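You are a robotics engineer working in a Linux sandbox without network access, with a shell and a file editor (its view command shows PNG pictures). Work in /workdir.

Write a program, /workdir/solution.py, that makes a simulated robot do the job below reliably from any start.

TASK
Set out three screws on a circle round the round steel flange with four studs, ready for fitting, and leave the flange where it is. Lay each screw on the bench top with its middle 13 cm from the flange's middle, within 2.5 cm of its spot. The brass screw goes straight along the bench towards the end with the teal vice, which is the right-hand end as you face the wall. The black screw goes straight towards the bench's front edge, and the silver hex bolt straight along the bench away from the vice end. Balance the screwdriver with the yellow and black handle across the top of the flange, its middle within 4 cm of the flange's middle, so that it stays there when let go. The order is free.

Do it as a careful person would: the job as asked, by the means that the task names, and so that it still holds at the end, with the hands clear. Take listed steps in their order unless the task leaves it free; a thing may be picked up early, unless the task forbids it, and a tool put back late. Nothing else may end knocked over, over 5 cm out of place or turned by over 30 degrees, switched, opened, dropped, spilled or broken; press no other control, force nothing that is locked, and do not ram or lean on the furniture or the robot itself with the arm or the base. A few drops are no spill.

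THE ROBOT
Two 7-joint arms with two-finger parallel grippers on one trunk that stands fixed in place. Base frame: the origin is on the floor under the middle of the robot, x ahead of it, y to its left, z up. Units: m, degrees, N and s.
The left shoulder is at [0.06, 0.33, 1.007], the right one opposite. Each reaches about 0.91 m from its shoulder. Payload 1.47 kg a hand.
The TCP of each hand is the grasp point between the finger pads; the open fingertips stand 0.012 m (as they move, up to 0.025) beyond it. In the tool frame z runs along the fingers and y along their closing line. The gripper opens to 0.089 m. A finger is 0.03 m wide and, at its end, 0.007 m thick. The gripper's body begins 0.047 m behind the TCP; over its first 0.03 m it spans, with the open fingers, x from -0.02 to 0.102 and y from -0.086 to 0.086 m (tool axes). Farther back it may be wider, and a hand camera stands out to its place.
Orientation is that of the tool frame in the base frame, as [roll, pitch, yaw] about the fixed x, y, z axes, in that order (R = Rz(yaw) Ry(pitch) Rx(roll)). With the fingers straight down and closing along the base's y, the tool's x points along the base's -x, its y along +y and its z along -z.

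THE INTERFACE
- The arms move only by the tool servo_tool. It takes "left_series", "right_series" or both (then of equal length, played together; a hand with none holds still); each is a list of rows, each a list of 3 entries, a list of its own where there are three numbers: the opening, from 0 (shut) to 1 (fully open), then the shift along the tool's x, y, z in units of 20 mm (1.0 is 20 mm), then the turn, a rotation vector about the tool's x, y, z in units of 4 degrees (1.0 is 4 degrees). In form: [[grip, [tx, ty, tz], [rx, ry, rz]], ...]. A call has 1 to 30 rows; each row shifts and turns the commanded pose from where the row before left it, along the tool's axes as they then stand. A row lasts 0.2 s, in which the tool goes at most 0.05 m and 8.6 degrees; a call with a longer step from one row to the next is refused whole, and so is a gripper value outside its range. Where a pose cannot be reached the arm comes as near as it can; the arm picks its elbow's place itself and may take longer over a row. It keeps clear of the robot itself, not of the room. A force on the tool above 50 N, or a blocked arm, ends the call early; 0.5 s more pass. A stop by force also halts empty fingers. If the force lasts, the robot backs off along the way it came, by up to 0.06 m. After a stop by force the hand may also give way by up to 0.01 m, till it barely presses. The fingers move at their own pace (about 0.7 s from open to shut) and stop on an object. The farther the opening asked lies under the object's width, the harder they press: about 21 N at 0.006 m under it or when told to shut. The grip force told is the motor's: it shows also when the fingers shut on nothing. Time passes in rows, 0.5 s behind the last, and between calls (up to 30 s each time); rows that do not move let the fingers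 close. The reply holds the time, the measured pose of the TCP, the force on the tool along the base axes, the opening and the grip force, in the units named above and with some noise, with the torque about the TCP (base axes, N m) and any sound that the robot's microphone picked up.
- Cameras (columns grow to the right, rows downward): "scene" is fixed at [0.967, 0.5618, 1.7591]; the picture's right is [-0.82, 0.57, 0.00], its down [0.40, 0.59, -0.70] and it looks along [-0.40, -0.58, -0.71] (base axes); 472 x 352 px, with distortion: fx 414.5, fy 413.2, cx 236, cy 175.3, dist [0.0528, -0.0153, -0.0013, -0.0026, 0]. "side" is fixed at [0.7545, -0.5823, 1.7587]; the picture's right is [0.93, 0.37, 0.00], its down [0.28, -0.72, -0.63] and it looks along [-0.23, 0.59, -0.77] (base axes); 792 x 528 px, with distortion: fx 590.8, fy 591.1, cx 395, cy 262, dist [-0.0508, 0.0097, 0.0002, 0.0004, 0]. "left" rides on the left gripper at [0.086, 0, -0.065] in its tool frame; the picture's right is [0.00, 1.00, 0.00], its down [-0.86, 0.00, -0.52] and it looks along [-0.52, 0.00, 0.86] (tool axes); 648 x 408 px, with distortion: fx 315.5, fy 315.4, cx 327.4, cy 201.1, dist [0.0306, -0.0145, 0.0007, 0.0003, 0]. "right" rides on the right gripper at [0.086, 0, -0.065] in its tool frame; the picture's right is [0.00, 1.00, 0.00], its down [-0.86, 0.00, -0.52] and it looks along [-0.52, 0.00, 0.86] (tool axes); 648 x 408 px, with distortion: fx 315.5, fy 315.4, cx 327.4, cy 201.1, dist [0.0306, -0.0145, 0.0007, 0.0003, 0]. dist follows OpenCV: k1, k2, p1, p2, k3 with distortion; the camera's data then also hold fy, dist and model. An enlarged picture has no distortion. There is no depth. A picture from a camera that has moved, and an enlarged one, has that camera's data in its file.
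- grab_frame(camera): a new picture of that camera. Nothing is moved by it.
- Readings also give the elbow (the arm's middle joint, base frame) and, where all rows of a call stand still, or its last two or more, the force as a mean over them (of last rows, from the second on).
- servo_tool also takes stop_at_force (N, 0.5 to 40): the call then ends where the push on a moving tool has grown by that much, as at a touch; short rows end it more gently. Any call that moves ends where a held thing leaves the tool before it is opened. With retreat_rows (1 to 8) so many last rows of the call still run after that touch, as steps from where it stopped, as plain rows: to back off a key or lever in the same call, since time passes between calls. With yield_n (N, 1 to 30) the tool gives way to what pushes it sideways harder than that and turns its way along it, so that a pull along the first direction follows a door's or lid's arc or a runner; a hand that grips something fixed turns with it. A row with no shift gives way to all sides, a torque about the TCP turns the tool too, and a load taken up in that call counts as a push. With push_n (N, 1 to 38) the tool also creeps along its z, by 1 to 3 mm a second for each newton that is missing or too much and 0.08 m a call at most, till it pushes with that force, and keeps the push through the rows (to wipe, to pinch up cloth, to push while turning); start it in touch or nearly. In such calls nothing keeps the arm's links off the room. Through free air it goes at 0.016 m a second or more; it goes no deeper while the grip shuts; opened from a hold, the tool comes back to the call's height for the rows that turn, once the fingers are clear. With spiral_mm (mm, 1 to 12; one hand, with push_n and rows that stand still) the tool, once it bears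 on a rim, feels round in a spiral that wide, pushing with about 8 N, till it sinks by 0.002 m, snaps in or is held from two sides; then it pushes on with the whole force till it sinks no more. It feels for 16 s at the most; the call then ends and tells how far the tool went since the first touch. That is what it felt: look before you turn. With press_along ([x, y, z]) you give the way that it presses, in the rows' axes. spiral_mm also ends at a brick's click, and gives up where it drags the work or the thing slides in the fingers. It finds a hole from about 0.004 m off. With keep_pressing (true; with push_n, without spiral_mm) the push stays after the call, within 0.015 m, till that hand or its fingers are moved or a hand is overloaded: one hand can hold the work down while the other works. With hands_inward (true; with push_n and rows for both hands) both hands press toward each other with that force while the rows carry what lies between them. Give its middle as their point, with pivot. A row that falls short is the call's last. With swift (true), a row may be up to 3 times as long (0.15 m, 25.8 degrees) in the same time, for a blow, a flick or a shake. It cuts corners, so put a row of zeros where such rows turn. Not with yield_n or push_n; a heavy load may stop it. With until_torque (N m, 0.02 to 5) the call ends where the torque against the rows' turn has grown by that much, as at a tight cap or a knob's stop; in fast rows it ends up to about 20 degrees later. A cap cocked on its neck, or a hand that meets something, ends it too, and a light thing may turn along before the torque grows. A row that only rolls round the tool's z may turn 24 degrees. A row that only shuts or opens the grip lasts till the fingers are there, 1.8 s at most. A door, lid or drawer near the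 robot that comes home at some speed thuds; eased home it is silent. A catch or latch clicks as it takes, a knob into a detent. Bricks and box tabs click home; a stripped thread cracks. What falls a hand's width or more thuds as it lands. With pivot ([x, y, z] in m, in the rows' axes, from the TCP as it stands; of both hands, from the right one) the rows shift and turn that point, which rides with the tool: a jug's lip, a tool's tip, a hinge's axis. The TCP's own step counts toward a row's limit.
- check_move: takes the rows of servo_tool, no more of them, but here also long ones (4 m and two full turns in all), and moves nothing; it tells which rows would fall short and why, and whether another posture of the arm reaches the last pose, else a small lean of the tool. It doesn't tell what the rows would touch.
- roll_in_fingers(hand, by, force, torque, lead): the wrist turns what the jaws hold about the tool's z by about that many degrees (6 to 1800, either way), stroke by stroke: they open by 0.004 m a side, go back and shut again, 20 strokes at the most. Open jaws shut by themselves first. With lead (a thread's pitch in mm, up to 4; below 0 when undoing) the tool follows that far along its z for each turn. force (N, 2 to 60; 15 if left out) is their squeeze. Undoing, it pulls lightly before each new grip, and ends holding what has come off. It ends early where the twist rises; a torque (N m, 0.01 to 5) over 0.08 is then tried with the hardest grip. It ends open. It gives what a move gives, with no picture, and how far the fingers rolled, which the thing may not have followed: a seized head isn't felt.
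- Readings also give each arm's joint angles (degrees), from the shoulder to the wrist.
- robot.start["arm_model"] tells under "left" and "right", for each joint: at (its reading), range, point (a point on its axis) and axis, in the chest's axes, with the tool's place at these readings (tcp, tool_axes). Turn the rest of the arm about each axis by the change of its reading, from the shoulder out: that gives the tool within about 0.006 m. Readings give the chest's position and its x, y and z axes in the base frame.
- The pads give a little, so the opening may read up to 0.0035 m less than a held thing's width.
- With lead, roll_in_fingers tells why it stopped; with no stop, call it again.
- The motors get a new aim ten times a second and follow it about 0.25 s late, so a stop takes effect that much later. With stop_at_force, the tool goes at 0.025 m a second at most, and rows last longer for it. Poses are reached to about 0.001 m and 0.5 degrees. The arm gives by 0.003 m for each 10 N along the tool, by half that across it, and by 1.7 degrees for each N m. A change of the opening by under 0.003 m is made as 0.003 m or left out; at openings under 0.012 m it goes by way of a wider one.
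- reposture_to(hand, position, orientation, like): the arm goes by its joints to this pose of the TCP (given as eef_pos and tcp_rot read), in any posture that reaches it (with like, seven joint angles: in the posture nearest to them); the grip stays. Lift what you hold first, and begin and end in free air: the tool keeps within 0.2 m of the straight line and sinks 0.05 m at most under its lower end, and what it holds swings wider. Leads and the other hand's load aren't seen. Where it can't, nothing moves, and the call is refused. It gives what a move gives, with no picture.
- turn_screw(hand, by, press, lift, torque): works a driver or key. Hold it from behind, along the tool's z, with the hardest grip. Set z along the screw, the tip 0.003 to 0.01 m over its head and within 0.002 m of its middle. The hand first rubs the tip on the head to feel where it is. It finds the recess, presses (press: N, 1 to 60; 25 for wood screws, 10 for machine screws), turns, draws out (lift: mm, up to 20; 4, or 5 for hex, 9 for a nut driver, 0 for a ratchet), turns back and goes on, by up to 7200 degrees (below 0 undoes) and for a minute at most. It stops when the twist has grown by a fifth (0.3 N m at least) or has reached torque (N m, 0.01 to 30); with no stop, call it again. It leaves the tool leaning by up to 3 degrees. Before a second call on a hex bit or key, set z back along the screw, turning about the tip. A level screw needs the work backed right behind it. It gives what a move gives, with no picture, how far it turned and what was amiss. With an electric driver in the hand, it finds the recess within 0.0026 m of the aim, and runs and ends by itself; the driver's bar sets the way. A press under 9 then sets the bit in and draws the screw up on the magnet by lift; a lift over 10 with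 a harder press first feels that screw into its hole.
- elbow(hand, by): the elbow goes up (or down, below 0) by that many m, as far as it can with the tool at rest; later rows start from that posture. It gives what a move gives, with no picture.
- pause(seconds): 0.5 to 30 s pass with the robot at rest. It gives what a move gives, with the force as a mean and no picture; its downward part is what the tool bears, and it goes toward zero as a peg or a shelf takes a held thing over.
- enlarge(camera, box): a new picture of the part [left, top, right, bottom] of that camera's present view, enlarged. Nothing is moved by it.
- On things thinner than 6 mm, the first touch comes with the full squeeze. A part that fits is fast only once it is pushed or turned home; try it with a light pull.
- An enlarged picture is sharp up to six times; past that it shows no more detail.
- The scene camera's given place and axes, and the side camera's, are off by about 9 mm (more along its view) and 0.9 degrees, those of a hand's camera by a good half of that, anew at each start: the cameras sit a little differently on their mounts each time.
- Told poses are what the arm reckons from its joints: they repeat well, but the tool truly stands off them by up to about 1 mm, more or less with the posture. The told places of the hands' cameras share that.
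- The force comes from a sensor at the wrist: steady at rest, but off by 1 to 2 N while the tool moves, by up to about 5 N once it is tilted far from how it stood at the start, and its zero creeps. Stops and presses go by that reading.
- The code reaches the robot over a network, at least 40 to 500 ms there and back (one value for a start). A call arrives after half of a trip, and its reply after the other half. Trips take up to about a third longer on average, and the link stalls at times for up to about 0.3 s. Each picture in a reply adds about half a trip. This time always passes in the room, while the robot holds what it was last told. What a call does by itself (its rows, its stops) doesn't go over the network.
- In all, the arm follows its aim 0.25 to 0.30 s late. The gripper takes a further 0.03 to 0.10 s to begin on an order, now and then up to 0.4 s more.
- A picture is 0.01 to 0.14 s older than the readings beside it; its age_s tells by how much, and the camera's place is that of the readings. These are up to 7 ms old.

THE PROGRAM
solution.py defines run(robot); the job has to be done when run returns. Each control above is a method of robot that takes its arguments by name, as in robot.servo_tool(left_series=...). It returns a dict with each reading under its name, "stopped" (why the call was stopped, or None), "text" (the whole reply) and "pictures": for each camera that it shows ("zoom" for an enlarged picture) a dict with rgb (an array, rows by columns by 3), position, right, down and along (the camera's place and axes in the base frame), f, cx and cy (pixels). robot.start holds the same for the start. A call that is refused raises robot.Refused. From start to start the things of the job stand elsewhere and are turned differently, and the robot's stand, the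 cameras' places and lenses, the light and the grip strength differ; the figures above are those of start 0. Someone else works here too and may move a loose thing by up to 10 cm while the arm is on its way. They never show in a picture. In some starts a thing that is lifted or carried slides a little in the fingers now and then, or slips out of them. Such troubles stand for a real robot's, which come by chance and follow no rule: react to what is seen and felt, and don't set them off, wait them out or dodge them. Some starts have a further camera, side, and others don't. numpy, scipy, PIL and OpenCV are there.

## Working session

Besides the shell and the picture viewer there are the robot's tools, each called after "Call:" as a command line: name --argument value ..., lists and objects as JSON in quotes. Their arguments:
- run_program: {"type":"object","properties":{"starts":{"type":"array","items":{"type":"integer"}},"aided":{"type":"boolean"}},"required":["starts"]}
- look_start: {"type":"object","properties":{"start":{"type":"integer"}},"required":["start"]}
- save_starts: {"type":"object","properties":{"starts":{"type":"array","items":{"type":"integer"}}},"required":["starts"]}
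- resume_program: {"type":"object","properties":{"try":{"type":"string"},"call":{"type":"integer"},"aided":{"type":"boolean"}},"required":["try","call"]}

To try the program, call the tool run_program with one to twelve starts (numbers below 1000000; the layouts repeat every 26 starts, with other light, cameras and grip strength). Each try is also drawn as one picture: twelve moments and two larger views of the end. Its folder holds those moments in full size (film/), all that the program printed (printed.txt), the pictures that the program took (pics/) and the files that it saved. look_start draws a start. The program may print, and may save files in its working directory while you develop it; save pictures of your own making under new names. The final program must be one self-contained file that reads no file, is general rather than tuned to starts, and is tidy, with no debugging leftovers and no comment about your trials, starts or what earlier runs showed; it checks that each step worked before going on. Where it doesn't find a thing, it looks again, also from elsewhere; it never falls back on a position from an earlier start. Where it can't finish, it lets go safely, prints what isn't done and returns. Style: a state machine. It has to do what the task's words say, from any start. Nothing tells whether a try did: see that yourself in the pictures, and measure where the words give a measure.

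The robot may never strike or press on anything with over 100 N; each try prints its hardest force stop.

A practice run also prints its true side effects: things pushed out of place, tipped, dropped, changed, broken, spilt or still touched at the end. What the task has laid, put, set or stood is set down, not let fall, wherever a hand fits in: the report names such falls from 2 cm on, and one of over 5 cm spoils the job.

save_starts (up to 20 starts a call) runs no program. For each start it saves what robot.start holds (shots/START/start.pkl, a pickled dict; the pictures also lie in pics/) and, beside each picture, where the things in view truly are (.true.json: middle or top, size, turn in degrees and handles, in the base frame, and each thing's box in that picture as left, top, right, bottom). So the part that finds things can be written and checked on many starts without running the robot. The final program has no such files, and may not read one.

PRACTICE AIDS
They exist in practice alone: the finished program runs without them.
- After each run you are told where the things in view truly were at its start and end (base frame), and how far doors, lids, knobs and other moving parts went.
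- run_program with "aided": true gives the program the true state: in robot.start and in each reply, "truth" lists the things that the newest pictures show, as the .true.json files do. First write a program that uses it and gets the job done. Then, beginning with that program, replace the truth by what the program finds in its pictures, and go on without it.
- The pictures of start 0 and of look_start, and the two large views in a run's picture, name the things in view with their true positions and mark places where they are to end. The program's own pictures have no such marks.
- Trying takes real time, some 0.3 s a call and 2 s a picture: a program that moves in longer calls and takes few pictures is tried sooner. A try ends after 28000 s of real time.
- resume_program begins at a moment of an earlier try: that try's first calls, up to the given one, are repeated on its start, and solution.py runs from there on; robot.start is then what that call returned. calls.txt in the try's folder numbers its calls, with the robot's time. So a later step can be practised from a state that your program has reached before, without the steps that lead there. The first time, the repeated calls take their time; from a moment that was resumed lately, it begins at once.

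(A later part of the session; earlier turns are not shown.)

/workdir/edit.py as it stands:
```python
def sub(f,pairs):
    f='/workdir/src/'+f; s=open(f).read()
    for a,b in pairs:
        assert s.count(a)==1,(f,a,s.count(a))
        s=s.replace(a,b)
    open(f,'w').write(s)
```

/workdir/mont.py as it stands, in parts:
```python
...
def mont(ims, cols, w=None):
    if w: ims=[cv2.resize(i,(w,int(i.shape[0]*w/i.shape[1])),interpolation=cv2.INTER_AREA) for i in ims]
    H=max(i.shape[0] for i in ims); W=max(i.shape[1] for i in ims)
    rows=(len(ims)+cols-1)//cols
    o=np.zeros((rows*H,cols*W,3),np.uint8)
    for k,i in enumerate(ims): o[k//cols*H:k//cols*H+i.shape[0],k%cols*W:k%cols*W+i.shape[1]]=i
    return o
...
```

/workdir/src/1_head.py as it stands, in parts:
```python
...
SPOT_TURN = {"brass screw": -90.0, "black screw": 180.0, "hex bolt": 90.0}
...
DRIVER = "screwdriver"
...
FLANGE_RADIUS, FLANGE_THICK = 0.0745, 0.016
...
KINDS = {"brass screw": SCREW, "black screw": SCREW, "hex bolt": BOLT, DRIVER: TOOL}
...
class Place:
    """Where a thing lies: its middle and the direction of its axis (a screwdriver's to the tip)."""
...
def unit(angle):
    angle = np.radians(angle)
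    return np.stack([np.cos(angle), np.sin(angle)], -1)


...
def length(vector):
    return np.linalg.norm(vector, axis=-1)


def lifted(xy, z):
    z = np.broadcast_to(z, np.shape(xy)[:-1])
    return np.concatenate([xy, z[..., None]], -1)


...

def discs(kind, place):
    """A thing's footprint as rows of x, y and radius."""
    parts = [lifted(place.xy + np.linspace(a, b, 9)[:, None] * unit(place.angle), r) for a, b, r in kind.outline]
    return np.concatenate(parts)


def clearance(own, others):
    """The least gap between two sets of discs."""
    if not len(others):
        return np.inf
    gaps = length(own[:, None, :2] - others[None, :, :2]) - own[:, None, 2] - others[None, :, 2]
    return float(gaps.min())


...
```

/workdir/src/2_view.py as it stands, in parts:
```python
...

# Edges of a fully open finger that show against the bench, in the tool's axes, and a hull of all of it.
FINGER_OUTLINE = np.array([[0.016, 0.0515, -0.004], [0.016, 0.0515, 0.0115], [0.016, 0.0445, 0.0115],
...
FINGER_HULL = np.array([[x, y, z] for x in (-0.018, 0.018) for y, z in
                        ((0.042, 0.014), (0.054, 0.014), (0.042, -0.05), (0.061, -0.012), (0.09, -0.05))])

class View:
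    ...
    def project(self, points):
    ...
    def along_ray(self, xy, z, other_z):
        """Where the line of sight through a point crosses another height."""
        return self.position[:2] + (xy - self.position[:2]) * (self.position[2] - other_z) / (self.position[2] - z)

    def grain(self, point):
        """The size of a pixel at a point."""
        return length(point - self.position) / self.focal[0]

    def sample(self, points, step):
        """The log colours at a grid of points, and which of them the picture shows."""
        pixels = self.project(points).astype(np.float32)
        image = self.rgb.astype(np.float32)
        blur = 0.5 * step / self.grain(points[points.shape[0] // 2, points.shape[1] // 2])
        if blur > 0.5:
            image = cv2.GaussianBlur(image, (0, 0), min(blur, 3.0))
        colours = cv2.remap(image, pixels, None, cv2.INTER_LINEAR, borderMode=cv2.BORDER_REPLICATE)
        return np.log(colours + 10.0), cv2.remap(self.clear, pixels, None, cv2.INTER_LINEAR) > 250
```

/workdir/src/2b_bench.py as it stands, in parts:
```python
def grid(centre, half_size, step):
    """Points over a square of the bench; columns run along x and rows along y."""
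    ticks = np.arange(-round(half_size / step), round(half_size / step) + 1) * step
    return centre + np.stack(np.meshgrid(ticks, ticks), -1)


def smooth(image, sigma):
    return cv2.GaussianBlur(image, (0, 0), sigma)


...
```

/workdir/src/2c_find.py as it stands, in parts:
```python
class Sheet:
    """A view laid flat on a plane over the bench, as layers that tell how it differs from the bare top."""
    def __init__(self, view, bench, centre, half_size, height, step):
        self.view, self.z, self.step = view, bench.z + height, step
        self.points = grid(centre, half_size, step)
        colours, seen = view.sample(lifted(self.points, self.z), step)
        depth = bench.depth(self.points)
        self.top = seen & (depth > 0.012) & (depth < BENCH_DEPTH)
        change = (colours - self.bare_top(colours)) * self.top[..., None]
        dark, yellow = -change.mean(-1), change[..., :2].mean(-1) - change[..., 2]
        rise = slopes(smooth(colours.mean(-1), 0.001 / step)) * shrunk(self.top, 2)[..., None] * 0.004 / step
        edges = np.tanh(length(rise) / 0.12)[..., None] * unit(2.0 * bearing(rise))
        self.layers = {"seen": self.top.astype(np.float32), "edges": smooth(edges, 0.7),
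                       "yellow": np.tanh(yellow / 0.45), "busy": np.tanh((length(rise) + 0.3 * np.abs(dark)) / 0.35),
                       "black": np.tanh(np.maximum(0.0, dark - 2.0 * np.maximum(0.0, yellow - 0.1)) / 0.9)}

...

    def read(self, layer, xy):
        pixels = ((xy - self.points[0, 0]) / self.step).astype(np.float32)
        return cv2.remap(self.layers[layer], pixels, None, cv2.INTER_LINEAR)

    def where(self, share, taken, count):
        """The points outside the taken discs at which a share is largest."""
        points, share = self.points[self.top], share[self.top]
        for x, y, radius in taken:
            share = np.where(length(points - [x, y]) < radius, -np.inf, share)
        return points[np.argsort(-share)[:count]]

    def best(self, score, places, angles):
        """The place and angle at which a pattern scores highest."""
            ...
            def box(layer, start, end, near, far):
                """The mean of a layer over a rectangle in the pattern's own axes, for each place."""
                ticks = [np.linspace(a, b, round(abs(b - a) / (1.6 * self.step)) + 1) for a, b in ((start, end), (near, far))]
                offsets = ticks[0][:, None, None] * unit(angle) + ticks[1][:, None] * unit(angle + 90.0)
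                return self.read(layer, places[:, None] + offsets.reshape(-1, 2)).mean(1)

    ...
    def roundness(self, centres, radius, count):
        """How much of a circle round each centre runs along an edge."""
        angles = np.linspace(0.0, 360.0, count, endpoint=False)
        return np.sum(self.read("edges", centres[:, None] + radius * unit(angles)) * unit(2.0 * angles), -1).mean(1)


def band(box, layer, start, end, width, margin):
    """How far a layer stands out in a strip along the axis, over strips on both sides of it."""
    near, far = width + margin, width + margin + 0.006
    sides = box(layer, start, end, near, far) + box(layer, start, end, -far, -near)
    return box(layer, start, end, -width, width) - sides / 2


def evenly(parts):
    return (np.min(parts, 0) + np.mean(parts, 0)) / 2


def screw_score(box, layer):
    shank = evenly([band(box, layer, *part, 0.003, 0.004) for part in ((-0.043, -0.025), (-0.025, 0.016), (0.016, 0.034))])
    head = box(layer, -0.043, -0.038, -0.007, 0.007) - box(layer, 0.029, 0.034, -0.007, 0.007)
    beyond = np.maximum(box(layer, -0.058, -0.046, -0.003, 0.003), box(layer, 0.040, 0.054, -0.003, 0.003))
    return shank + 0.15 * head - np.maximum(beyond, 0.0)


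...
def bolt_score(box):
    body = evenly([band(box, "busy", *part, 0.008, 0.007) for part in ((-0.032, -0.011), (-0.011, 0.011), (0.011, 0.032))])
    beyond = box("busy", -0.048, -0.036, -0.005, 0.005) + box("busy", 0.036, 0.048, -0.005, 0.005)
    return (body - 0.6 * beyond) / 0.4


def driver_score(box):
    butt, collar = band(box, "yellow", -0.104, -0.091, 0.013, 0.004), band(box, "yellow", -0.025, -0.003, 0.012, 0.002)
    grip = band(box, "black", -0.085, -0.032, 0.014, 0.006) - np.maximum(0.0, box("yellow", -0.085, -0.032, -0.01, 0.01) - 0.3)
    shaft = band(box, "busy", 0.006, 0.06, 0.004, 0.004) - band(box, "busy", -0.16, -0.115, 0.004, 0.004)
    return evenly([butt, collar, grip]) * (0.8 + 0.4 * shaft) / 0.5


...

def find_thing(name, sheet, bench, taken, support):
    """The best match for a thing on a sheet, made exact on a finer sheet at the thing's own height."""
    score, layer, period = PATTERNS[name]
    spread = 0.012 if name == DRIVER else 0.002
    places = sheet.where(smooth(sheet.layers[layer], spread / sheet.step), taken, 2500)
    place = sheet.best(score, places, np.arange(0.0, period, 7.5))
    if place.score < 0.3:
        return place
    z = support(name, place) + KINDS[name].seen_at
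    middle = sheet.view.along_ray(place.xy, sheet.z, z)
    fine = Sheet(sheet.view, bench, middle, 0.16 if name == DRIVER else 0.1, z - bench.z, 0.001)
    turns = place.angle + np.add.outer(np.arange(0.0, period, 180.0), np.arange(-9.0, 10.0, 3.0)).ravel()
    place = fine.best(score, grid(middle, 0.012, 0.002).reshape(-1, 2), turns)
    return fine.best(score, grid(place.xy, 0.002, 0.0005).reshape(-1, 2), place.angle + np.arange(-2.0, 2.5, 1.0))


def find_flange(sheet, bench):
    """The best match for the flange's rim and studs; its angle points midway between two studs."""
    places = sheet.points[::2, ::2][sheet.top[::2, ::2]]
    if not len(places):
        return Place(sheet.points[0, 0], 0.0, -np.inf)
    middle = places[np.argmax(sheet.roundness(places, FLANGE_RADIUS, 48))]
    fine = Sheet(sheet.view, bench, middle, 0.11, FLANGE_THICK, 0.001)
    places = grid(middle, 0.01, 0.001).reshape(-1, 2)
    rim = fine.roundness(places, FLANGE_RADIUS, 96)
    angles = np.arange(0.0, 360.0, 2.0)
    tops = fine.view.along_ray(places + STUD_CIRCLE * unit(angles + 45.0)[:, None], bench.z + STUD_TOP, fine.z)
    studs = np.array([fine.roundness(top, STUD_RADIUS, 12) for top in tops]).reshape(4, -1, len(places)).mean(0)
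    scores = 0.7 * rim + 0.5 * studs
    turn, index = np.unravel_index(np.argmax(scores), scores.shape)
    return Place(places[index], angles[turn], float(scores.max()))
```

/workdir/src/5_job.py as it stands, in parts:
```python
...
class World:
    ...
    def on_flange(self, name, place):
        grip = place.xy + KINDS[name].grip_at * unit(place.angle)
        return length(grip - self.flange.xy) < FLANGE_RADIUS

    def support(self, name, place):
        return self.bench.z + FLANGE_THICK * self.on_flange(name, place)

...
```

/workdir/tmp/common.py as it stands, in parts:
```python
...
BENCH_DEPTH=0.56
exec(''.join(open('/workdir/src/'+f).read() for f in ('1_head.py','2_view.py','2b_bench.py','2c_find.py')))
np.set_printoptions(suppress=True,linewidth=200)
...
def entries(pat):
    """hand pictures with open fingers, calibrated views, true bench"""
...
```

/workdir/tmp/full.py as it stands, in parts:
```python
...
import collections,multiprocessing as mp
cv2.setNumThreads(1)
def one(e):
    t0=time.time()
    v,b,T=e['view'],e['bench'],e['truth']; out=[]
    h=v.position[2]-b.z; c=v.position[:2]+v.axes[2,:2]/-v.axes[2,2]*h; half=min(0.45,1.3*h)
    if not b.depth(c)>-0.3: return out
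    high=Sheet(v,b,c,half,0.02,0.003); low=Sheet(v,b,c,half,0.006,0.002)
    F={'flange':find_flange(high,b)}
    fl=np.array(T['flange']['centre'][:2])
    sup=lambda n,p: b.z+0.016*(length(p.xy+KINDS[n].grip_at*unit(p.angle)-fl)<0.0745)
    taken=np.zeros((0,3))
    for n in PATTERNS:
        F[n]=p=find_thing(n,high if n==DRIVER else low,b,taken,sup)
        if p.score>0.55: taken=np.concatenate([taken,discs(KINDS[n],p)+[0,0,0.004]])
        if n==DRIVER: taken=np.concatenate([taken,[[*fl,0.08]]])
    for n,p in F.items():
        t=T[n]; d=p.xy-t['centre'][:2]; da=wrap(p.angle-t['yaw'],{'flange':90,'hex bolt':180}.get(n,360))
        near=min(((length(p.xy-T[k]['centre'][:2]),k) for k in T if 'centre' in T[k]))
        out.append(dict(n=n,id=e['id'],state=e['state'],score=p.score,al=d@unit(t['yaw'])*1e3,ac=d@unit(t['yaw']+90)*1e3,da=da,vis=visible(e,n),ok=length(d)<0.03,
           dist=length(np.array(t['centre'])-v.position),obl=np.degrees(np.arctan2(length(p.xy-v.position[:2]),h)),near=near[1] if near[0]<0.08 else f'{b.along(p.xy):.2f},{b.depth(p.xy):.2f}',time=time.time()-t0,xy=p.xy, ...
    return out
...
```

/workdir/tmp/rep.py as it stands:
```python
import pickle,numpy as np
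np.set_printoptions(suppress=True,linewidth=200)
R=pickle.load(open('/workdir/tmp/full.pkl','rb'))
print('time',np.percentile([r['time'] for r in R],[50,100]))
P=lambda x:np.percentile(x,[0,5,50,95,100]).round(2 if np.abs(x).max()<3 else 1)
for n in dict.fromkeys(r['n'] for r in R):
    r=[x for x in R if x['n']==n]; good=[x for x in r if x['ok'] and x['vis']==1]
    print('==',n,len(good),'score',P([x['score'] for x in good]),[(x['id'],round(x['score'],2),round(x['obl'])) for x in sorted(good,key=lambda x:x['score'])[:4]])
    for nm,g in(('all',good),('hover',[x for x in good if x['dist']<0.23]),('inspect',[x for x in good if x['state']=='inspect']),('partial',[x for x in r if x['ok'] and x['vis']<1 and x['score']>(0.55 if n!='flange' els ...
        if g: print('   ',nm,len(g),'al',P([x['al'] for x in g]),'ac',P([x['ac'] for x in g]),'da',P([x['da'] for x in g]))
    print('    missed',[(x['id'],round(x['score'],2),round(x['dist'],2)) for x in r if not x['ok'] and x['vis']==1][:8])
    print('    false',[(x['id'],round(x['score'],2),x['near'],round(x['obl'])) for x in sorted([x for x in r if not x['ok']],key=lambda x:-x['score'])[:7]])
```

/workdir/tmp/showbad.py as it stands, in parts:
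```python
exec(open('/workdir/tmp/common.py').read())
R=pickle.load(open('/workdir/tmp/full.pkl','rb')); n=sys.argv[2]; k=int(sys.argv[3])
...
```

View /workdir/tmp/a.png

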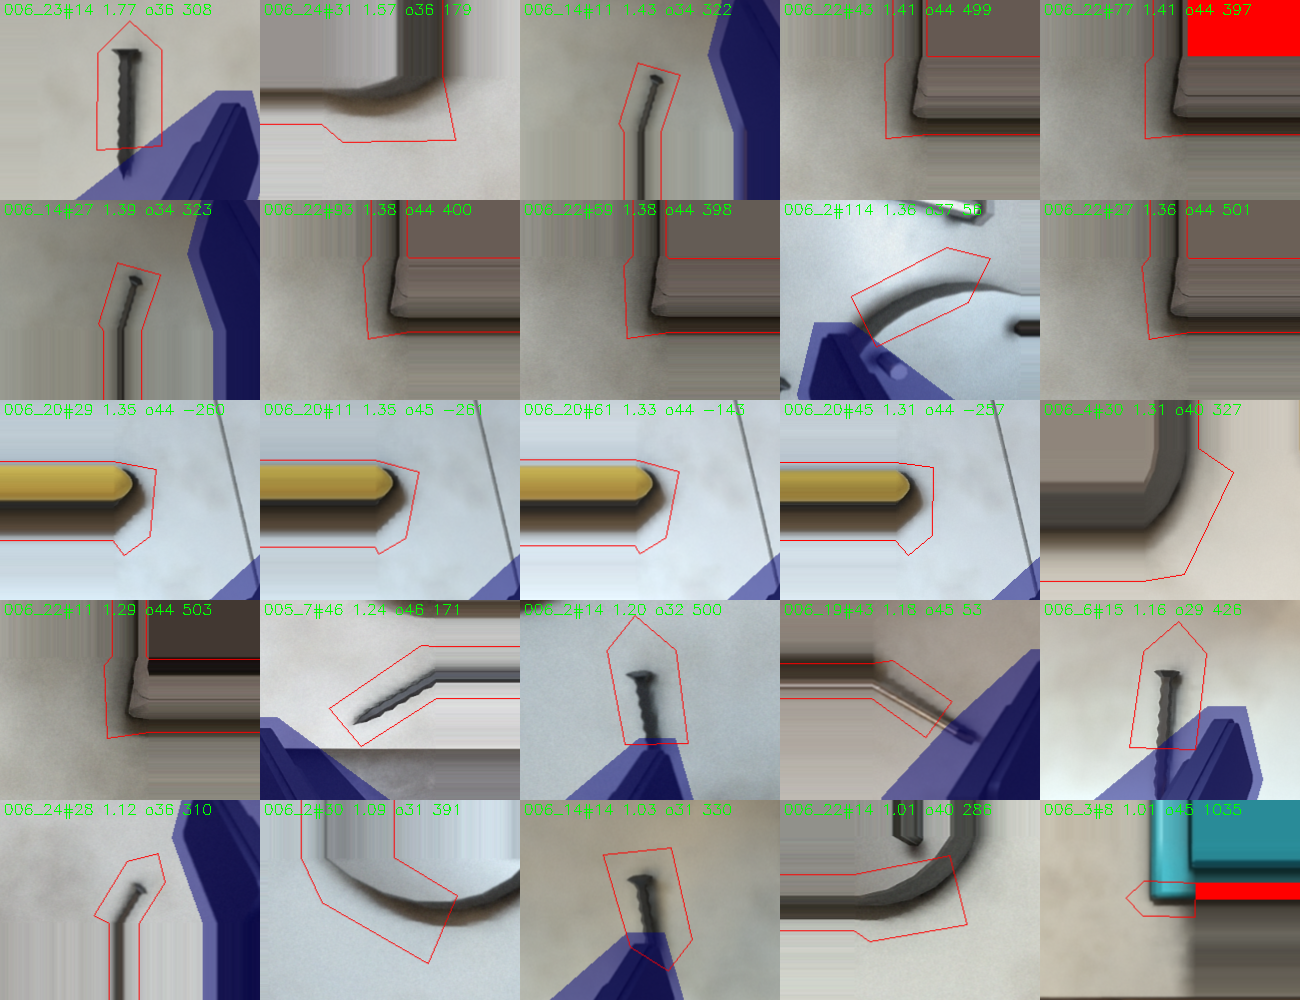

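```bash
cd /workdir; python - <<'E'
from edit import sub
sub('2c_find.py',[('"seen": self.top.astype(np.float32)','"seen": seen.astype(np.float32)'),
('''    def read(self, layer, xy):
        pixels = ((xy - self.points[0, 0]) / self.step).astype(np.float32)
        return cv2.remap(self.layers[layer], pixels, None, cv2.INTER_LINEAR)
''','''    def read(self, layer, places, offsets):
        """A layer's values at each offset from each place."""
        pixels = [(part / self.step).astype(np.float32) for part in (places - self.points[0, 0], offsets)]
        return cv2.remap(self.layers[layer], *(pixels[0][:, i, None] + pixels[1][:, i] for i in (0, 1)), cv2.INTER_LINEAR)
'''),
("self.read(layer, places[:, None] + offsets.reshape(-1, 2)).mean(1)","self.read(layer, places, offsets.reshape(-1, 2)).mean(1)"),
('self.read("edges", centres[:, None] + radius * unit(angles))','self.read("edges", centres, radius * unit(angles))'),
('''    def where(self, share, taken, count):
        """The points outside the taken discs at which a share is largest."""
        points, share = self.points[self.top], share[self.top]
        for x, y, radius in taken:
            share = np.where(length(points - [x, y]) < radius, -np.inf, share)
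        return points[np.argsort(-share)[:count]]
''','''    def marked(self, layer, spread, taken):
        """Points outside the taken discs near which a layer stands out."""
        share = smooth(self.layers[layer], spread / self.step)
        points = self.points[(share > 0.15) & (np.indices(share.shape).sum(0) % 2 == 0)]
        for x, y, radius in taken:
            points = points[length(points - [x, y]) > radius]
        return points[::len(points) // 4000 + 1]
'''),
("    places = sheet.where(smooth(sheet.layers[layer], spread / sheet.step), taken, 2500)\n    place = sheet.best(score, places, np.arange(0.0, period, 7.5))",
 "    place = sheet.best(score, sheet.marked(layer, spread, taken), np.arange(0.0, period, 7.5))"),
('''def evenly(parts):''','''def in_view(box, start, end, width):
    """One where the picture shows a whole strip, and zero where a part of it is cut off or hidden."""
    shares = [box("seen", start, end, side, side) for side in (-width, 0.0, width)]
    return np.clip((np.mean(shares, 0) - 0.9) / 0.08, 0.0, 1.0)


def evenly(parts):'''),
("    return shank + 0.15 * head - np.maximum(beyond, 0.0)","    return (shank + 0.15 * head - np.maximum(beyond, 0.0)) * in_view(box, -0.056, 0.052, 0.011)"),
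("    return (body - 0.6 * beyond) / 0.4","    return (body - 0.6 * beyond) * in_view(box, -0.048, 0.048, 0.018) / 0.4"),
("    return evenly([butt, collar, grip]) * (0.8 + 0.4 * shaft) / 0.5","    return evenly([butt, collar, grip]) * (0.8 + 0.4 * shaft) * in_view(box, -0.11, 0.015, 0.016) / 0.5"),
('''def find_flange(sheet, bench):''','''def find_things(view, bench, flange):
    """The things that a picture shows."""
    centre, reach = view.footprint(bench.z)
    low, high = Sheet(view, bench, centre, reach, 0.006, 0.002), Sheet(view, bench, centre, reach, 0.022, 0.003)
    found, matches = {}, {DRIVER: find_thing(DRIVER, high, bench, flange, [])}
    if matches[DRIVER].score > LEAST_MATCH:
        found[DRIVER] = matches[DRIVER]
    pending = list(SPOT_TURN)
    while pending:
        taken = [disc + [0.0, 0.0, 0.005] for name, place in found.items() for disc in discs(KINDS[name], place)]
        for name in pending:
            if name not in matches or clearance(lifted(matches[name].xy[None], 0.0), np.array(taken)) < 0.0:
                matches[name] = find_thing(name, low, bench, flange, taken)
        name = max(pending, key=lambda other: matches[other].score)
        pending.remove(name)
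        if matches[name].score > LEAST_MATCH:
            found[name] = matches[name]
    return found


def find_flange(view, bench):'''),
('''    places = sheet.points[::2, ::2][sheet.top[::2, ::2]]
''','''    sheet = Sheet(view, bench, *view.footprint(bench.z), FLANGE_THICK, 0.003)
    places = sheet.points[::2, ::2][sheet.top[::2, ::2]]
'''),
("def find_thing(name, sheet, bench, taken, support):","def find_thing(name, sheet, bench, flange, taken):"),
("    z = support(name, place) + KINDS[name].seen_at","    z = bench.z + FLANGE_THICK * on_flange(name, place, flange) + KINDS[name].seen_at"),
])
sub('2_view.py',[('''    def grain(self, point):''','''    def footprint(self, z):
        """The middle and half size of a square that holds what the picture shows well of a level plane."""
        height = self.position[2] - z
        return self.position[:2] - height * self.axes[2, :2] / self.axes[2, 2], min(0.45, 1.3 * height)

    def grain(self, point):'''),
("((0.042, 0.014), (0.054, 0.014), (0.042, -0.05), (0.061, -0.012), (0.09, -0.05))","((0.042, 0.014), (0.054, 0.014), (0.042, -0.05), (0.059, -0.012), (0.07, -0.05))"),
("# Edges of a fully","BENCH_DEPTH, LEAST_MATCH, LEAST_FLANGE_MATCH = 0.56, 0.6, 0.5\n\n# Edges of a fully")])
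sub('1_head.py',[('''def discs(kind, place):''','''def on_flange(name, place, flange):
    return flange is not None and length(place.xy + KINDS[name].grip_at * unit(place.angle) - flange.xy) < FLANGE_RADIUS


def discs(kind, place):''')])
s=open('tmp/full.py').read()
a=s.index("    high=Sheet"); b=s.index("    for n,p in F.items()")
s=s[:a]+"""    F={'flange':find_flange(v,b)}
    F.update(find_things(v,b,Place(np.array(T['flange']['centre'][:2]),0)))
    for n in KINDS: F.setdefault(n,Place(np.zeros(2),0,0))
"""+s[b:]
s=s.replace("cv2.setNumThreads(1)","cv2.setNumThreads(1); LEAST_MATCH=0.45")
open('tmp/full.py','w').write(s)
E
export OMP_NUM_THREADS=1 OPENBLAS_NUM_THREADS=1; time python tmp/full.py "005_start7 006*"; python tmp/rep.py
```

```text
time [0.61852062 1.34152102]
== flange 83 score [0.58 0.62 0.76 0.86 0.89] [('006_2#127', 0.58, 1), ('006_9#77', 0.59, 9), ('006_3#93', 0.6, 2), ('006_24#77', 0.61, 0)]
    all 83 al [-5.1 -3.4 -1.7  0.3  6.2] ac [-3.9 -3.1 -0.5  2.1  2.9] da [-2.  -1.   0.   1.9  2. ]
    inspect 74 al [-3.8 -3.3 -1.6  0.2  1.6] ac [-3.9 -3.2 -0.7  1.7  2.9] da [-2. -1.  0.  2.  2.]
    partial 10 al [-0.9 -0.5  9.3 15.7 16.1] ac [-6.9 -6.5 -0.3 10.4 12.2] da [-16.   -9.7   0.    2.    2. ]
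    missed []
    false [('005_7#65', 0.26, '0.38,0.46', 24), ('006_2#83', 0.25, '0.53,0.27', 13), ('006_6#4', 0.25, 'screwdriver', 33), ('005_7#62', 0.25, 'screwdriver', 28), ('006_14#62', 0.24, 'screwdriver', 36), ('006_20#67', 0.23, 'screwdriver', 21), ('006_6#48', 0.23, 'screwdriver', 36)]
== black screw 93 score [0.72 0.78 1.12 1.27 1.48] [('006_19#75', 0.72, 26), ('006_6#96', 0.73, 14), ('006_19#59', 0.74, 26), ('006_6#61', 0.76, 13)]
    all 93 al [-8.7 -5.9 -0.8  2.5  8.1] ac [-7.7 -3.   0.7  3.9 11.7] da [-179.5   -2.8    0.     2.5  179.5]
    hover 17 al [-2.17 -1.96 -0.45  0.71  1.02] ac [-1.6  -1.31  0.33  1.39  1.39] da [-1. -1.  0.  1.  1.]
    inspect 47 al [-8.7 -7.5 -1.   0.6  1.9] ac [-3.  -2.3  1.5  3.7  4.1] da [-179.5 -177.5    0.5    2.5  179.5]
    missed [('006_20#6', 0, np.float64(0.39)), ('006_23#14', 0, np.float64(0.26))]
    false [('006_9#2', 0.61, 'flange', 31), ('006_23#60', 0.56, 'black screw', 5), ('006_20#2', 0.55, 'flange', 11), ('006_23#76', 0.53, 'black screw', 6), ('006_23#2', 0.52, 'flange', 38), ('006_24#2', 0.52, 'flange', 28), ('006_4#76', 0.51, 'black screw', 12)]
== brass screw 72 score [0.84 0.94 1.28 1.35 1.42] [('006_4#43', 0.84, 25), ('006_24#6', 0.86, 14), ('006_6#61', 0.93, 33), ('006_6#80', 0.94, 33)]
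    all 72 al [-13.8  -2.8  -0.4   3.2   5.6] ac [-2.8 -2.3  0.1  1.8  4.5] da [-180.    -2.     0.     1.5    2. ]
    hover 13 al [-1.71 -1.64 -0.45  0.53  0.55] ac [-1.82 -1.69 -0.67  0.85  1.65] da [-1.  -0.4  0.   0.   0. ]
    inspect 39 al [-13.8  -1.1   0.1   3.6   5.6] ac [-2.29 -1.8   0.45  1.72  2.56] da [-180.   -2.   -1.    1.    1.]
    partial 13 al [-22.7 -20.6 -13.6 -11.5 -11.5] ac [-4.7 -4.5 -1.8 -0.6 -0.5] da [-177.5 -177.5  174.5  175.7  176. ]
    missed [('006_15#6', 0, np.float64(0.37)), ('006_4#27', 0, np.float64(0.29))]
    false [('005_7#62', 0.45, '0.37,0.36', 20), ('005_7#6', 0, '0.00,-0.42', 60), ('005_7#11', 0, '0.00,-0.42', 67), ('005_7#30', 0, '0.00,-0.42', 75), ('005_7#46', 0, '0.00,-0.42', 74), ('005_7#65', 0, '0.00,-0.42', 79), ('006_14#2', 0, '0.00,-0.47', 60)]
== hex bolt 62 score [0.46 0.82 1.12 1.45 1.52] [('006_22#43', 0.46, 48), ('006_3#2', 0.78, 13), ('006_24#48', 0.81, 17), ('006_6#2', 0.82, 11)]
    all 62 al [-7.1 -6.5  0.4  4.6 13. ] ac [-12.2  -6.6   2.3   8.7  11.6] da [-11.   -6.4   1.    7.5  14.5]
    hover 12 al [-0.5 -0.4  1.4  2.8  3.1] ac [-2.03 -1.88  1.39  2.17  2.27] da [-6.5 -5.7  0.   7.6 11.5]
    inspect 30 al [-7.1 -6.9 -0.3  2.6  4.3] ac [ 0.3  1.8  4.5  9.  10.3] da [-8.  -6.2  1.5  8.9 14.5]
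    partial 2 al [-10.3 -10.2  -9.4  -8.6  -8.5] ac [7.2 7.3 7.6 7.9 7.9] da [19.5 19.6 20.8 21.9 22. ]
    missed [('005_7#46', 0.74, np.float64(0.19)), ('006_14#6', 0.86, np.float64(0.38)), ('006_20#2', 1.0, np.float64(0.39)), ('006_20#48', 0.89, np.float64(0.19)), ('006_22#11', 0.73, np.float64(0.42)), ('006_22#27', 0.68, np.float64(0.42)), ('006_9#2', 0.84, np.float64(0.42))]
    false [('006_20#6', 1.24, 'black screw', 18), ('006_15#15', 1.08, 'black screw', 30), ('006_15#6', 1.0, 'brass screw', 13), ('006_20#2', 1.0, 'flange', 11), ('006_3#6', 0.97, 'flange', 16), ('006_23#76', 0.95, 'black screw', 13), ('006_9#61', 0.94, 'black screw', 16)]
== screwdriver 53 score [0.57 0.65 1.02 1.36 1.43] [('006_6#48', 0.57, 33), ('006_9#4', 0.61, 40), ('006_20#2', 0.62, 41), ('006_14#62', 0.68, 32)]
    all 53 al [-7.7 -6.4 -2.3  2.   4.8] ac [-13.3 -10.5   0.7   5.4  15.1] da [-7.5 -4.4  0.   2.   2.5]
    hover 23 al [-6.6 -6.5 -2.4  1.9  2.2] ac [-11.2  -8.2   1.    4.    6.1] da [-7.5 -5.4  0.   1.   2. ]
    inspect 14 al [-5.7 -5.6 -3.2  2.1  2.8] ac [-11.6  -6.6   0.3   1.1   1.4] da [-2.5  -2.17  0.    1.35  2.  ]
    partial 2 al [-4.8 -4.7 -4.1 -3.5 -3.4] ac [ 4.   4.8 12.  19.1 19.9] da [3.  3.  3.5 4.  4. ]
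    missed []
    false [('006_3#2', 0.9, '0.27,0.24', 17), ('005_7#4', 0.79, '0.33,0.33', 38), ('005_7#2', 0, '0.00,-0.42', 60), ('005_7#6', 0, '0.00,-0.42', 60), ('005_7#11', 0, '0.00,-0.42', 67), ('005_7#14', 0, '0.00,-0.42', 73), ('005_7#27', 0, '0.00,-0.42', 67)]
real	1m2.226s
user	1m59.082s
sys	0m1.192s
```

```bash
cd /workdir; python tmp/showbad.py "005_start7 006*" "hex bolt" 20; cp tmp/a.png tmp/b.png; python tmp/showbad.py "005_start7 006*" "screwdriver" 2; cp tmp/a.png tmp/c.png;  python tmp/showbad.py "005_start7 006*" "screwdriver" 5 ac;  python -c "
import cv2,numpy as np
cv2.imwrite('tmp/a.png',np.vstack([cv2.imread('tmp/%s.png'%c) for c in 'bca']))"
```

```text
(no output)
```

View /workdir/tmp/a.png

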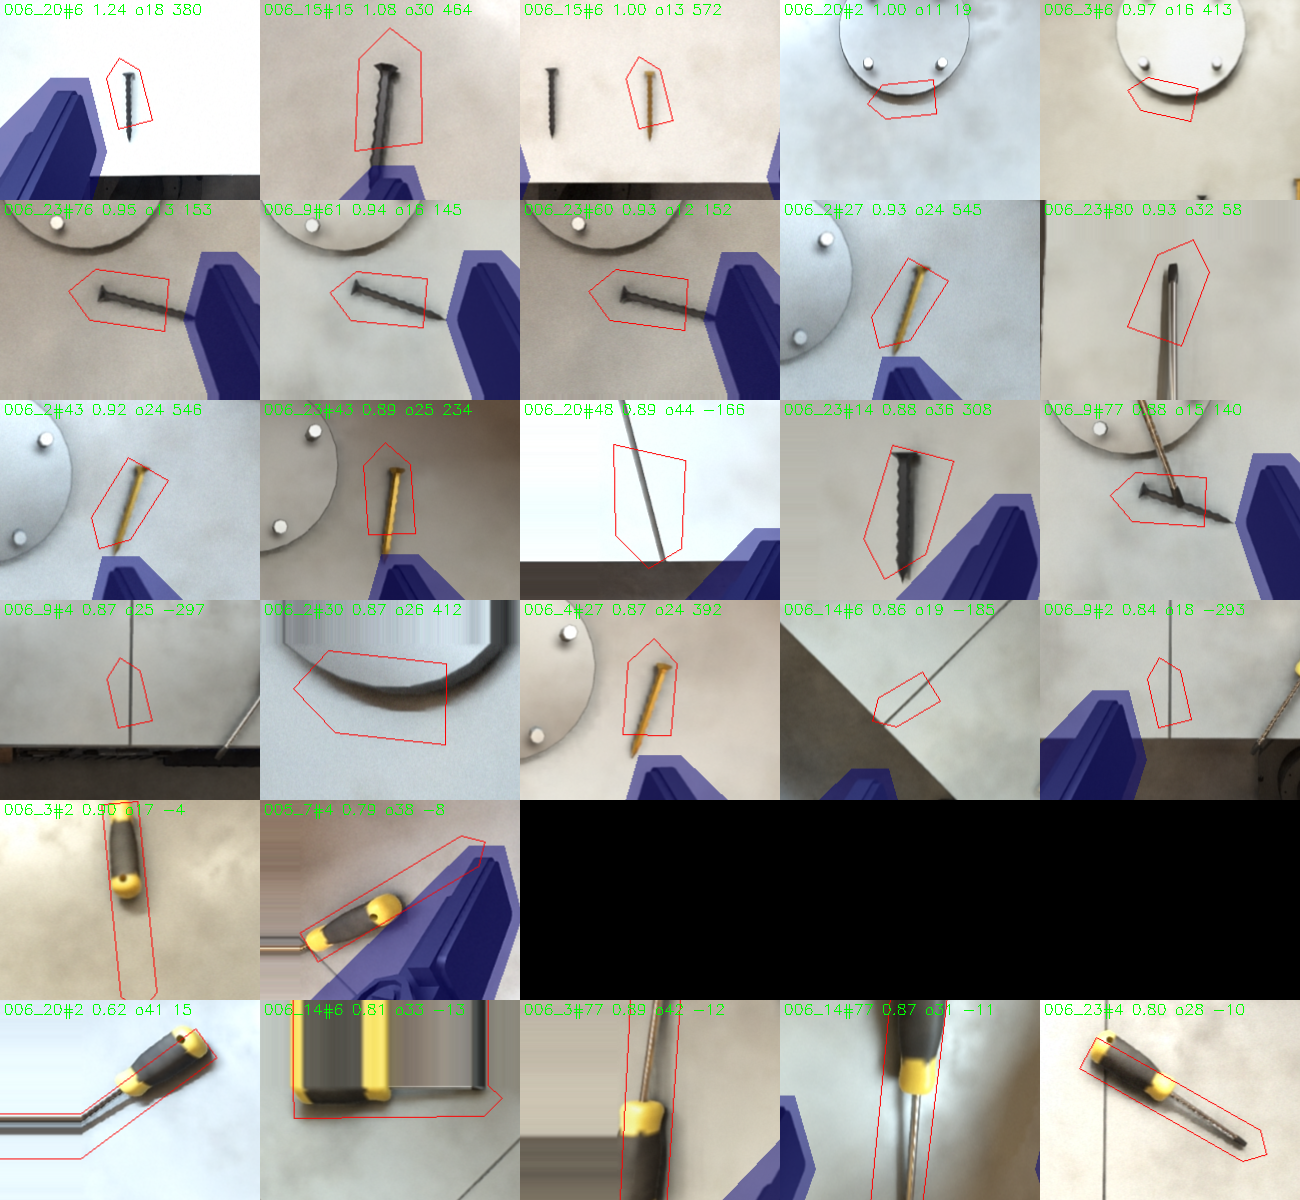

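```bash
cd /workdir; python - <<'E'
s=open('src/2c_find.py').read()
a=s.index('def band(')
s=s[:a]+'''def band(box, layer, start, end, width, near, far):
    """How far a layer stands out in a strip along the axis, over strips on both sides of it."""
    sides = box(layer, start, end, near, far) + box(layer, start, end, -far, -near)
    return box(layer, start, end, -width, width) - sides / 2


def evenly(parts):
    return (np.min(parts, 0) + np.mean(parts, 0)) / 2


def screw_score(box, layer):
    lengths = (-0.043, -0.025), (-0.025, 0.016), (0.016, 0.034)
    shank = evenly([band(box, layer, *part, 0.003, 0.007, 0.013) for part in lengths])
    head = box(layer, -0.043, -0.038, -0.007, 0.007) - box(layer, 0.029, 0.034, -0.007, 0.007)
    beyond = np.maximum(box(layer, -0.058, -0.046, -0.003, 0.003), box(layer, 0.040, 0.054, -0.003, 0.003))
    return shank + 0.15 * head - np.maximum(beyond, 0.0)


def brass_score(box):
    return screw_score(box, "yellow") / 0.65


def black_score(box):
    return screw_score(box, "black") / 0.55


def bolt_score(box):
    """The bolt has the bench's own colour, so it is known by its edges: a short, wide bar of them."""
    lengths = (-0.031, -0.012), (-0.012, 0.012), (0.012, 0.031)
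    body = evenly([box("busy", *part, side * 0.003, side * 0.009) for part in lengths for side in (1, -1)])
    sides = box("busy", -0.03, 0.03, 0.016, 0.022) + box("busy", -0.03, 0.03, -0.022, -0.016)
    beyond = box("busy", -0.048, -0.037, -0.009, 0.009) + box("busy", 0.037, 0.048, -0.009, 0.009)
    coloured = np.maximum(box("black", -0.028, 0.028, -0.003, 0.003) - 0.5, box("yellow", -0.028, 0.028, -0.004, 0.004) - 0.3)
    return (body - 0.4 * sides - 0.5 * beyond - np.maximum(coloured, 0.0)) / 0.4


def driver_score(box):
    butt = band(box, "yellow", -0.105, -0.091, 0.013, 0.016, 0.028)
    collar = band(box, "yellow", -0.025, -0.003, 0.012, 0.014, 0.026)
    grip = box("black", -0.082, -0.035, -0.006, 0.006) - np.maximum(0.0, box("yellow", -0.082, -0.035, -0.006, 0.006) - 0.3)
    shaft = box("busy", 0.012, 0.04, -0.009, 0.009) - box("busy", -0.148, -0.12, -0.009, 0.009)
    return (0.5 * np.min([butt, collar, grip], 0) + 0.25 * (butt + collar) + 0.1 * shaft) / 0.6


@dataclass(frozen=True)
class Pattern:
    score: object
    layer: str     # that stands out near the thing's middle,
    spread: float  # within this distance
    period: float  # the turn after which the thing looks the same
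    frame: tuple   # (from, to, half width) of the strip that has to be in view

    def in_view(self, view, place, z):
        start, end, width = self.frame
        points = place.xy + np.linspace(start, end, 12)[:, None, None] * unit(place.angle) \\
            + np.linspace(-width, width, 3)[:, None] * unit(place.angle + 90.0)
        return view.shows(lifted(points, z)).all()


PATTERNS = {DRIVER: Pattern(driver_score, "yellow", 0.012, 360.0, (-0.12, 0.03, 0.014)),
            "brass screw": Pattern(brass_score, "yellow", 0.002, 360.0, (-0.048, 0.042, 0.008)),
            "black screw": Pattern(black_score, "black", 0.002, 360.0, (-0.052, 0.048, 0.010)),
            "hex bolt": Pattern(bolt_score, "busy", 0.002, 180.0, (-0.046, 0.046, 0.016))}


def seen_height(name, place, bench, flange):
    return bench.z + FLANGE_THICK * on_flange(name, place, flange) + KINDS[name].seen_at


def best_match(name, sheet, bench, flange, taken):
    """The best match for a thing on a sheet, made exact on a finer sheet at the thing's own height."""
    pattern = PATTERNS[name]
    place = sheet.best(pattern.score, sheet.marked(pattern.layer, pattern.spread, taken), np.arange(0.0, pattern.period, 7.5))
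    if place.score < LEAST_MATCH / 2:
        return place
    z = seen_height(name, place, bench, flange)
    middle = sheet.view.along_ray(place.xy, sheet.z, z)
    fine = Sheet(sheet.view, bench, middle, 0.06 - pattern.frame[0], z - bench.z, 0.001)
    place = fine.best(pattern.score, grid(middle, 0.012, 0.002).reshape(-1, 2), place.angle + np.arange(-9.0, 10.0, 3.0))
    return fine.best(pattern.score, grid(place.xy, 0.002, 0.0005).reshape(-1, 2), place.angle + np.arange(-2.0, 2.5, 1.0))


def find_things(view, bench, flange):
    """The things that a picture shows whole. Each patch of it goes to the thing that matches it best."""
    centre, reach = view.footprint(bench.z)
    low, high = Sheet(view, bench, centre, reach, 0.006, 0.002), Sheet(view, bench, centre, reach, 0.022, 0.003)
    rim = lifted(flange.xy + 0.07 * unit(np.arange(0.0, 360.0, 10.0)), 0.02) if flange else np.zeros((0, 3))
    found, taken = {}, np.zeros((0, 3))
    for rivals in ([DRIVER], ["brass screw"], ["black screw", "hex bolt"]):
        sheet, barred = (high, taken) if DRIVER in rivals else (low, rim)
        for _ in range(len(rivals) + 2):
            matches = {name: best_match(name, sheet, bench, flange, np.concatenate([taken, barred]))
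                       for name in rivals if name not in found}
            name = max(matches, key=lambda rival: matches[rival].score, default=None)
            if name is None or matches[name].score < LEAST_MATCH:
                break
            place = matches[name]
            taken = np.concatenate([taken, discs(KINDS[name], place) + [0.0, 0.0, 0.008]])
            if PATTERNS[name].in_view(view, place, seen_height(name, place, bench, flange)):
                found[name] = place
    return found


'''+s[s.index('def find_flange'):]
s=s.replace('''{"seen": seen.astype(np.float32), "edges"''','''{"edges"''')
open('src/2c_find.py','w').write(s)
from edit import sub
sub('2_view.py',[('''    def sample(self, points, step):''','''    def shows(self, points):
        """Which points of a grid lie in the picture and clear of the fingers."""
        return cv2.remap(self.clear, self.project(points).astype(np.float32), None, cv2.INTER_LINEAR) > 250

    def sample(self, points, step):'''),
("np.log(colours + 10.0), cv2.remap(self.clear, pixels, None, cv2.INTER_LINEAR) > 250","np.log(colours + 10.0), self.shows(points)")])
E
export OMP_NUM_THREADS=1 OPENBLAS_NUM_THREADS=1; time python tmp/full.py "005_start7 006*"; python tmp/rep.py
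```

```text
time [0.56695986 1.21999764]
== flange 83 score [0.58 0.62 0.76 0.86 0.89] [('006_2#127', 0.58, 1), ('006_9#77', 0.59, 9), ('006_3#93', 0.6, 2), ('006_24#77', 0.61, 0)]
    all 83 al [-5.1 -3.4 -1.7  0.3  6.2] ac [-3.9 -3.1 -0.5  2.1  2.9] da [-2.  -1.   0.   1.9  2. ]
    inspect 74 al [-3.8 -3.3 -1.6  0.2  1.6] ac [-3.9 -3.2 -0.7  1.7  2.9] da [-2. -1.  0.  2.  2.]
    partial 10 al [-0.9 -0.5  9.3 15.7 16.1] ac [-6.9 -6.5 -0.3 10.4 12.2] da [-16.   -9.7   0.    2.    2. ]
    missed []
    false [('005_7#65', 0.26, '0.38,0.46', 24), ('006_2#83', 0.25, '0.53,0.27', 13), ('006_6#4', 0.25, 'screwdriver', 33), ('005_7#62', 0.25, 'screwdriver', 28), ('006_14#62', 0.24, 'screwdriver', 36), ('006_20#67', 0.23, 'screwdriver', 21), ('006_6#48', 0.23, 'screwdriver', 36)]
== brass screw 72 score [0.86 0.97 1.28 1.35 1.42] [('006_24#6', 0.86, 14), ('006_6#61', 0.93, 33), ('006_6#80', 0.94, 33), ('006_6#96', 0.94, 33)]
    all 72 al [-5.1 -2.8 -0.4  3.2  5.6] ac [-2.8 -2.3  0.2  1.8  4.5] da [-2.   -2.    0.    1.45  2.  ]
    hover 13 al [-1.71 -1.64 -0.45  0.53  0.55] ac [-1.82 -1.69 -0.67  0.85  1.65] da [-1.  -0.4  0.   0.   0. ]
    inspect 38 al [-1.5 -0.8  0.2  3.6  5.6] ac [-2.29 -1.81  0.47  1.74  2.56] da [-2. -2. -1.  1.  1.]
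    missed [('006_4#27', 0, np.float64(0.29)), ('006_4#43', 0, np.float64(0.29))]
    false [('006_14#62', 0.46, 'screwdriver', 41), ('005_7#6', 0, '0.00,-0.42', 60), ('005_7#11', 0, '0.00,-0.42', 67), ('005_7#30', 0, '0.00,-0.42', 75), ('005_7#46', 0, '0.00,-0.42', 74), ('005_7#62', 0, '0.00,-0.42', 78), ('005_7#65', 0, '0.00,-0.42', 79)]
== black screw 83 score [0.75 0.92 1.12 1.26 1.48] [('006_19#59', 0.75, 26), ('006_19#43', 0.78, 26), ('006_14#8', 0.89, 19), ('006_2#127', 0.91, 24)]
    all 83 al [-10.8  -3.6  -0.7   2.8   8.1] ac [-4.5 -2.5  0.7  4.  11.7] da [-179.    -1.9    0.     2.5    3.5]
    hover 15 al [-2.17 -1.99 -0.6   0.72  1.02] ac [-1.6  -1.34  0.33  1.21  1.39] da [-1.  -0.3  0.   1.   1. ]
    inspect 40 al [-10.8  -3.7  -0.9   0.6   1.9] ac [-2.5 -2.3  1.8  3.7  4.1] da [-179.   -10.8    0.5    2.5    3.5]
    missed [('006_15#2', 0, np.float64(0.54)), ('006_15#48', 0, np.float64(0.2)), ('006_19#14', 0, np.float64(0.21)), ('006_19#75', 0, np.float64(0.3)), ('006_2#11', 0, np.float64(0.32)), ('006_20#15', 0, np.float64(0.26)), ('006_23#14', 0, np.float64(0.26)), ('006_24#61', 0, np.float64(0.3))]
    false [('006_2#4', 0.5, 'screwdriver', 28), ('005_7#6', 0, '0.00,-0.42', 60), ('005_7#14', 0, '0.00,-0.42', 73), ('005_7#46', 0, '0.00,-0.42', 74), ('005_7#62', 0, '0.00,-0.42', 78), ('005_7#65', 0, '0.00,-0.42', 79), ('006_14#2', 0, '0.00,-0.47', 60)]
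== hex bolt 60 score [0.78 0.82 1.08 1.49 1.53] [('005_7#78', 0.78, 27), ('006_14#6', 0.79, 12), ('005_7#59', 0.79, 27), ('006_20#4', 0.82, 35)]
    all 60 al [-8.4 -5.8 -0.3  3.6  5.6] ac [-8.2 -5.5  1.1  6.   9.1] da [-8.5 -2.   1.   8.  21.5]
    hover 14 al [-2.  -1.5  0.6  2.3  3.1] ac [-0.86 -0.79  0.71  1.6   1.64] da [-2.   -1.35  0.    2.    2.  ]
    inspect 25 al [-8.4 -6.9 -1.2  0.4  0.5] ac [0.3 0.5 3.9 6.3 9.1] da [-3.   0.5  2.   8.4 21.5]
    missed [('006_14#27', 0, np.float64(0.4)), ('006_14#43', 0, np.float64(0.4)), ('006_22#11', 0, np.float64(0.42)), ('006_22#27', 0, np.float64(0.42)), ('006_22#43', 0, np.float64(0.42)), ('006_24#61', 0, np.float64(0.3)), ('006_24#77', 0, np.float64(0.3)), ('006_4#4', 0.57, np.float64(0.55))]
    false [('006_19#75', 0.74, 'black screw', 25), ('006_4#4', 0.57, '0.32,0.13', 33), ('006_22#4', 0.54, '0.26,0.06', 37), ('006_2#43', 0.54, 'tape', 39), ('006_2#27', 0.52, 'tape', 39), ('006_2#11', 0.52, 'tape', 39), ('006_23#4', 0.49, 'screwdriver', 32)]
== screwdriver 47 score [0.85 0.93 1.19 1.29 1.35] [('006_22#63', 0.85, 29), ('006_3#93', 0.89, 2), ('006_15#2', 0.92, 40), ('006_23#2', 0.95, 14)]
    all 47 al [-8.3 -6.  -2.3  1.6  3.7] ac [-10.6  -7.5   0.4   3.3   8.4] da [-7.5 -4.4  0.   1.8  3. ]
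    hover 23 al [-8.3 -7.8 -2.3  1.3  1.6] ac [-7.6 -7.2  0.2  2.   3.1] da [-7.5 -7.2  0.   1.   1.5]
    inspect 12 al [-5.  -4.9 -2.8  0.8  0.8] ac [-10.6  -7.3   0.3   0.9   0.9] da [-2.5  -2.22  0.    0.45  1.  ]
    missed [('005_7#78', 0.8, np.float64(0.25)), ('006_14#6', 0, np.float64(0.44)), ('006_19#4', 0, np.float64(0.44)), ('006_2#127', 0.92, np.float64(0.25)), ('006_6#4', 0, np.float64(0.41)), ('006_9#4', 0, np.float64(0.49))]
    false [('006_2#127', 0.92, 'black screw', 19), ('005_7#78', 0.8, 'black screw', 28), ('006_24#2', 0.75, '0.51,0.29', 37), ('005_7#2', 0, '0.00,-0.42', 60), ('005_7#4', 0, '0.00,-0.42', 59), ('005_7#6', 0, '0.00,-0.42', 60), ('005_7#11', 0, '0.00,-0.42', 67)]
real	0m56.133s
user	1m45.900s
sys	0m2.192s
```

```bash
cd /workdir; cat > tmp/show.py <<'E'
exec(open('/workdir/tmp/common.py').read())
ids=sys.argv[2].split(); ims={}
for e in entries(sys.argv[1]):
    if e['id'] in ids:
        v=e['view']; b=e['bench']; im=v.rgb[...,::-1].copy(); im[v.clear==0]=im[v.clear==0]//2+np.array([60,0,0],np.uint8)
        fl=find_flange(v,b); F=find_things(v,b,Place(np.array(e['truth']['flange']['centre'][:2]),0))
        for n,p in F.items():
            L={'screwdriver':0.107,'hex bolt':0.03}.get(n,0.042); z=seen_height(n,p,b,fl); a,c=unit(p.angle),unit(p.angle+90)
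            q=v.project(lifted(p.xy+np.array([-L*a-0.02*c,L*a-0.02*c,(L+0.02)*a,L*a+0.02*c,-L*a+0.02*c]),z)).astype(np.int32)
            cv2.polylines(im,[q],True,(0,0,255),1); cv2.putText(im,f'{n[:3]} {p.score:.2f}',tuple(q[0].tolist()),0,0.5,(0,0,255),1)
        if fl.score>0.3: cv2.polylines(im,[v.project(lifted(fl.xy+0.0745*unit(np.arange(0,360,10.)),0.956)).astype(np.int32)],True,(0,255,0),1)
        cv2.putText(im,f"{e['id']} {e['state']} fl {fl.score:.2f}",(3,16),0,0.6,(0,200,0),2); ims[e['id']]=im
cv2.imwrite('tmp/a.png',mont([ims[i] for i in ids],3,480))
E
python tmp/show.py "005_start7 006*" "006_19#75 006_15#48 006_19#14 006_2#11 006_24#61 006_14#27 006_22#11 006_4#27 006_24#2 006_14#77 006_3#77 006_15#77"
```

```text
(no output)
```

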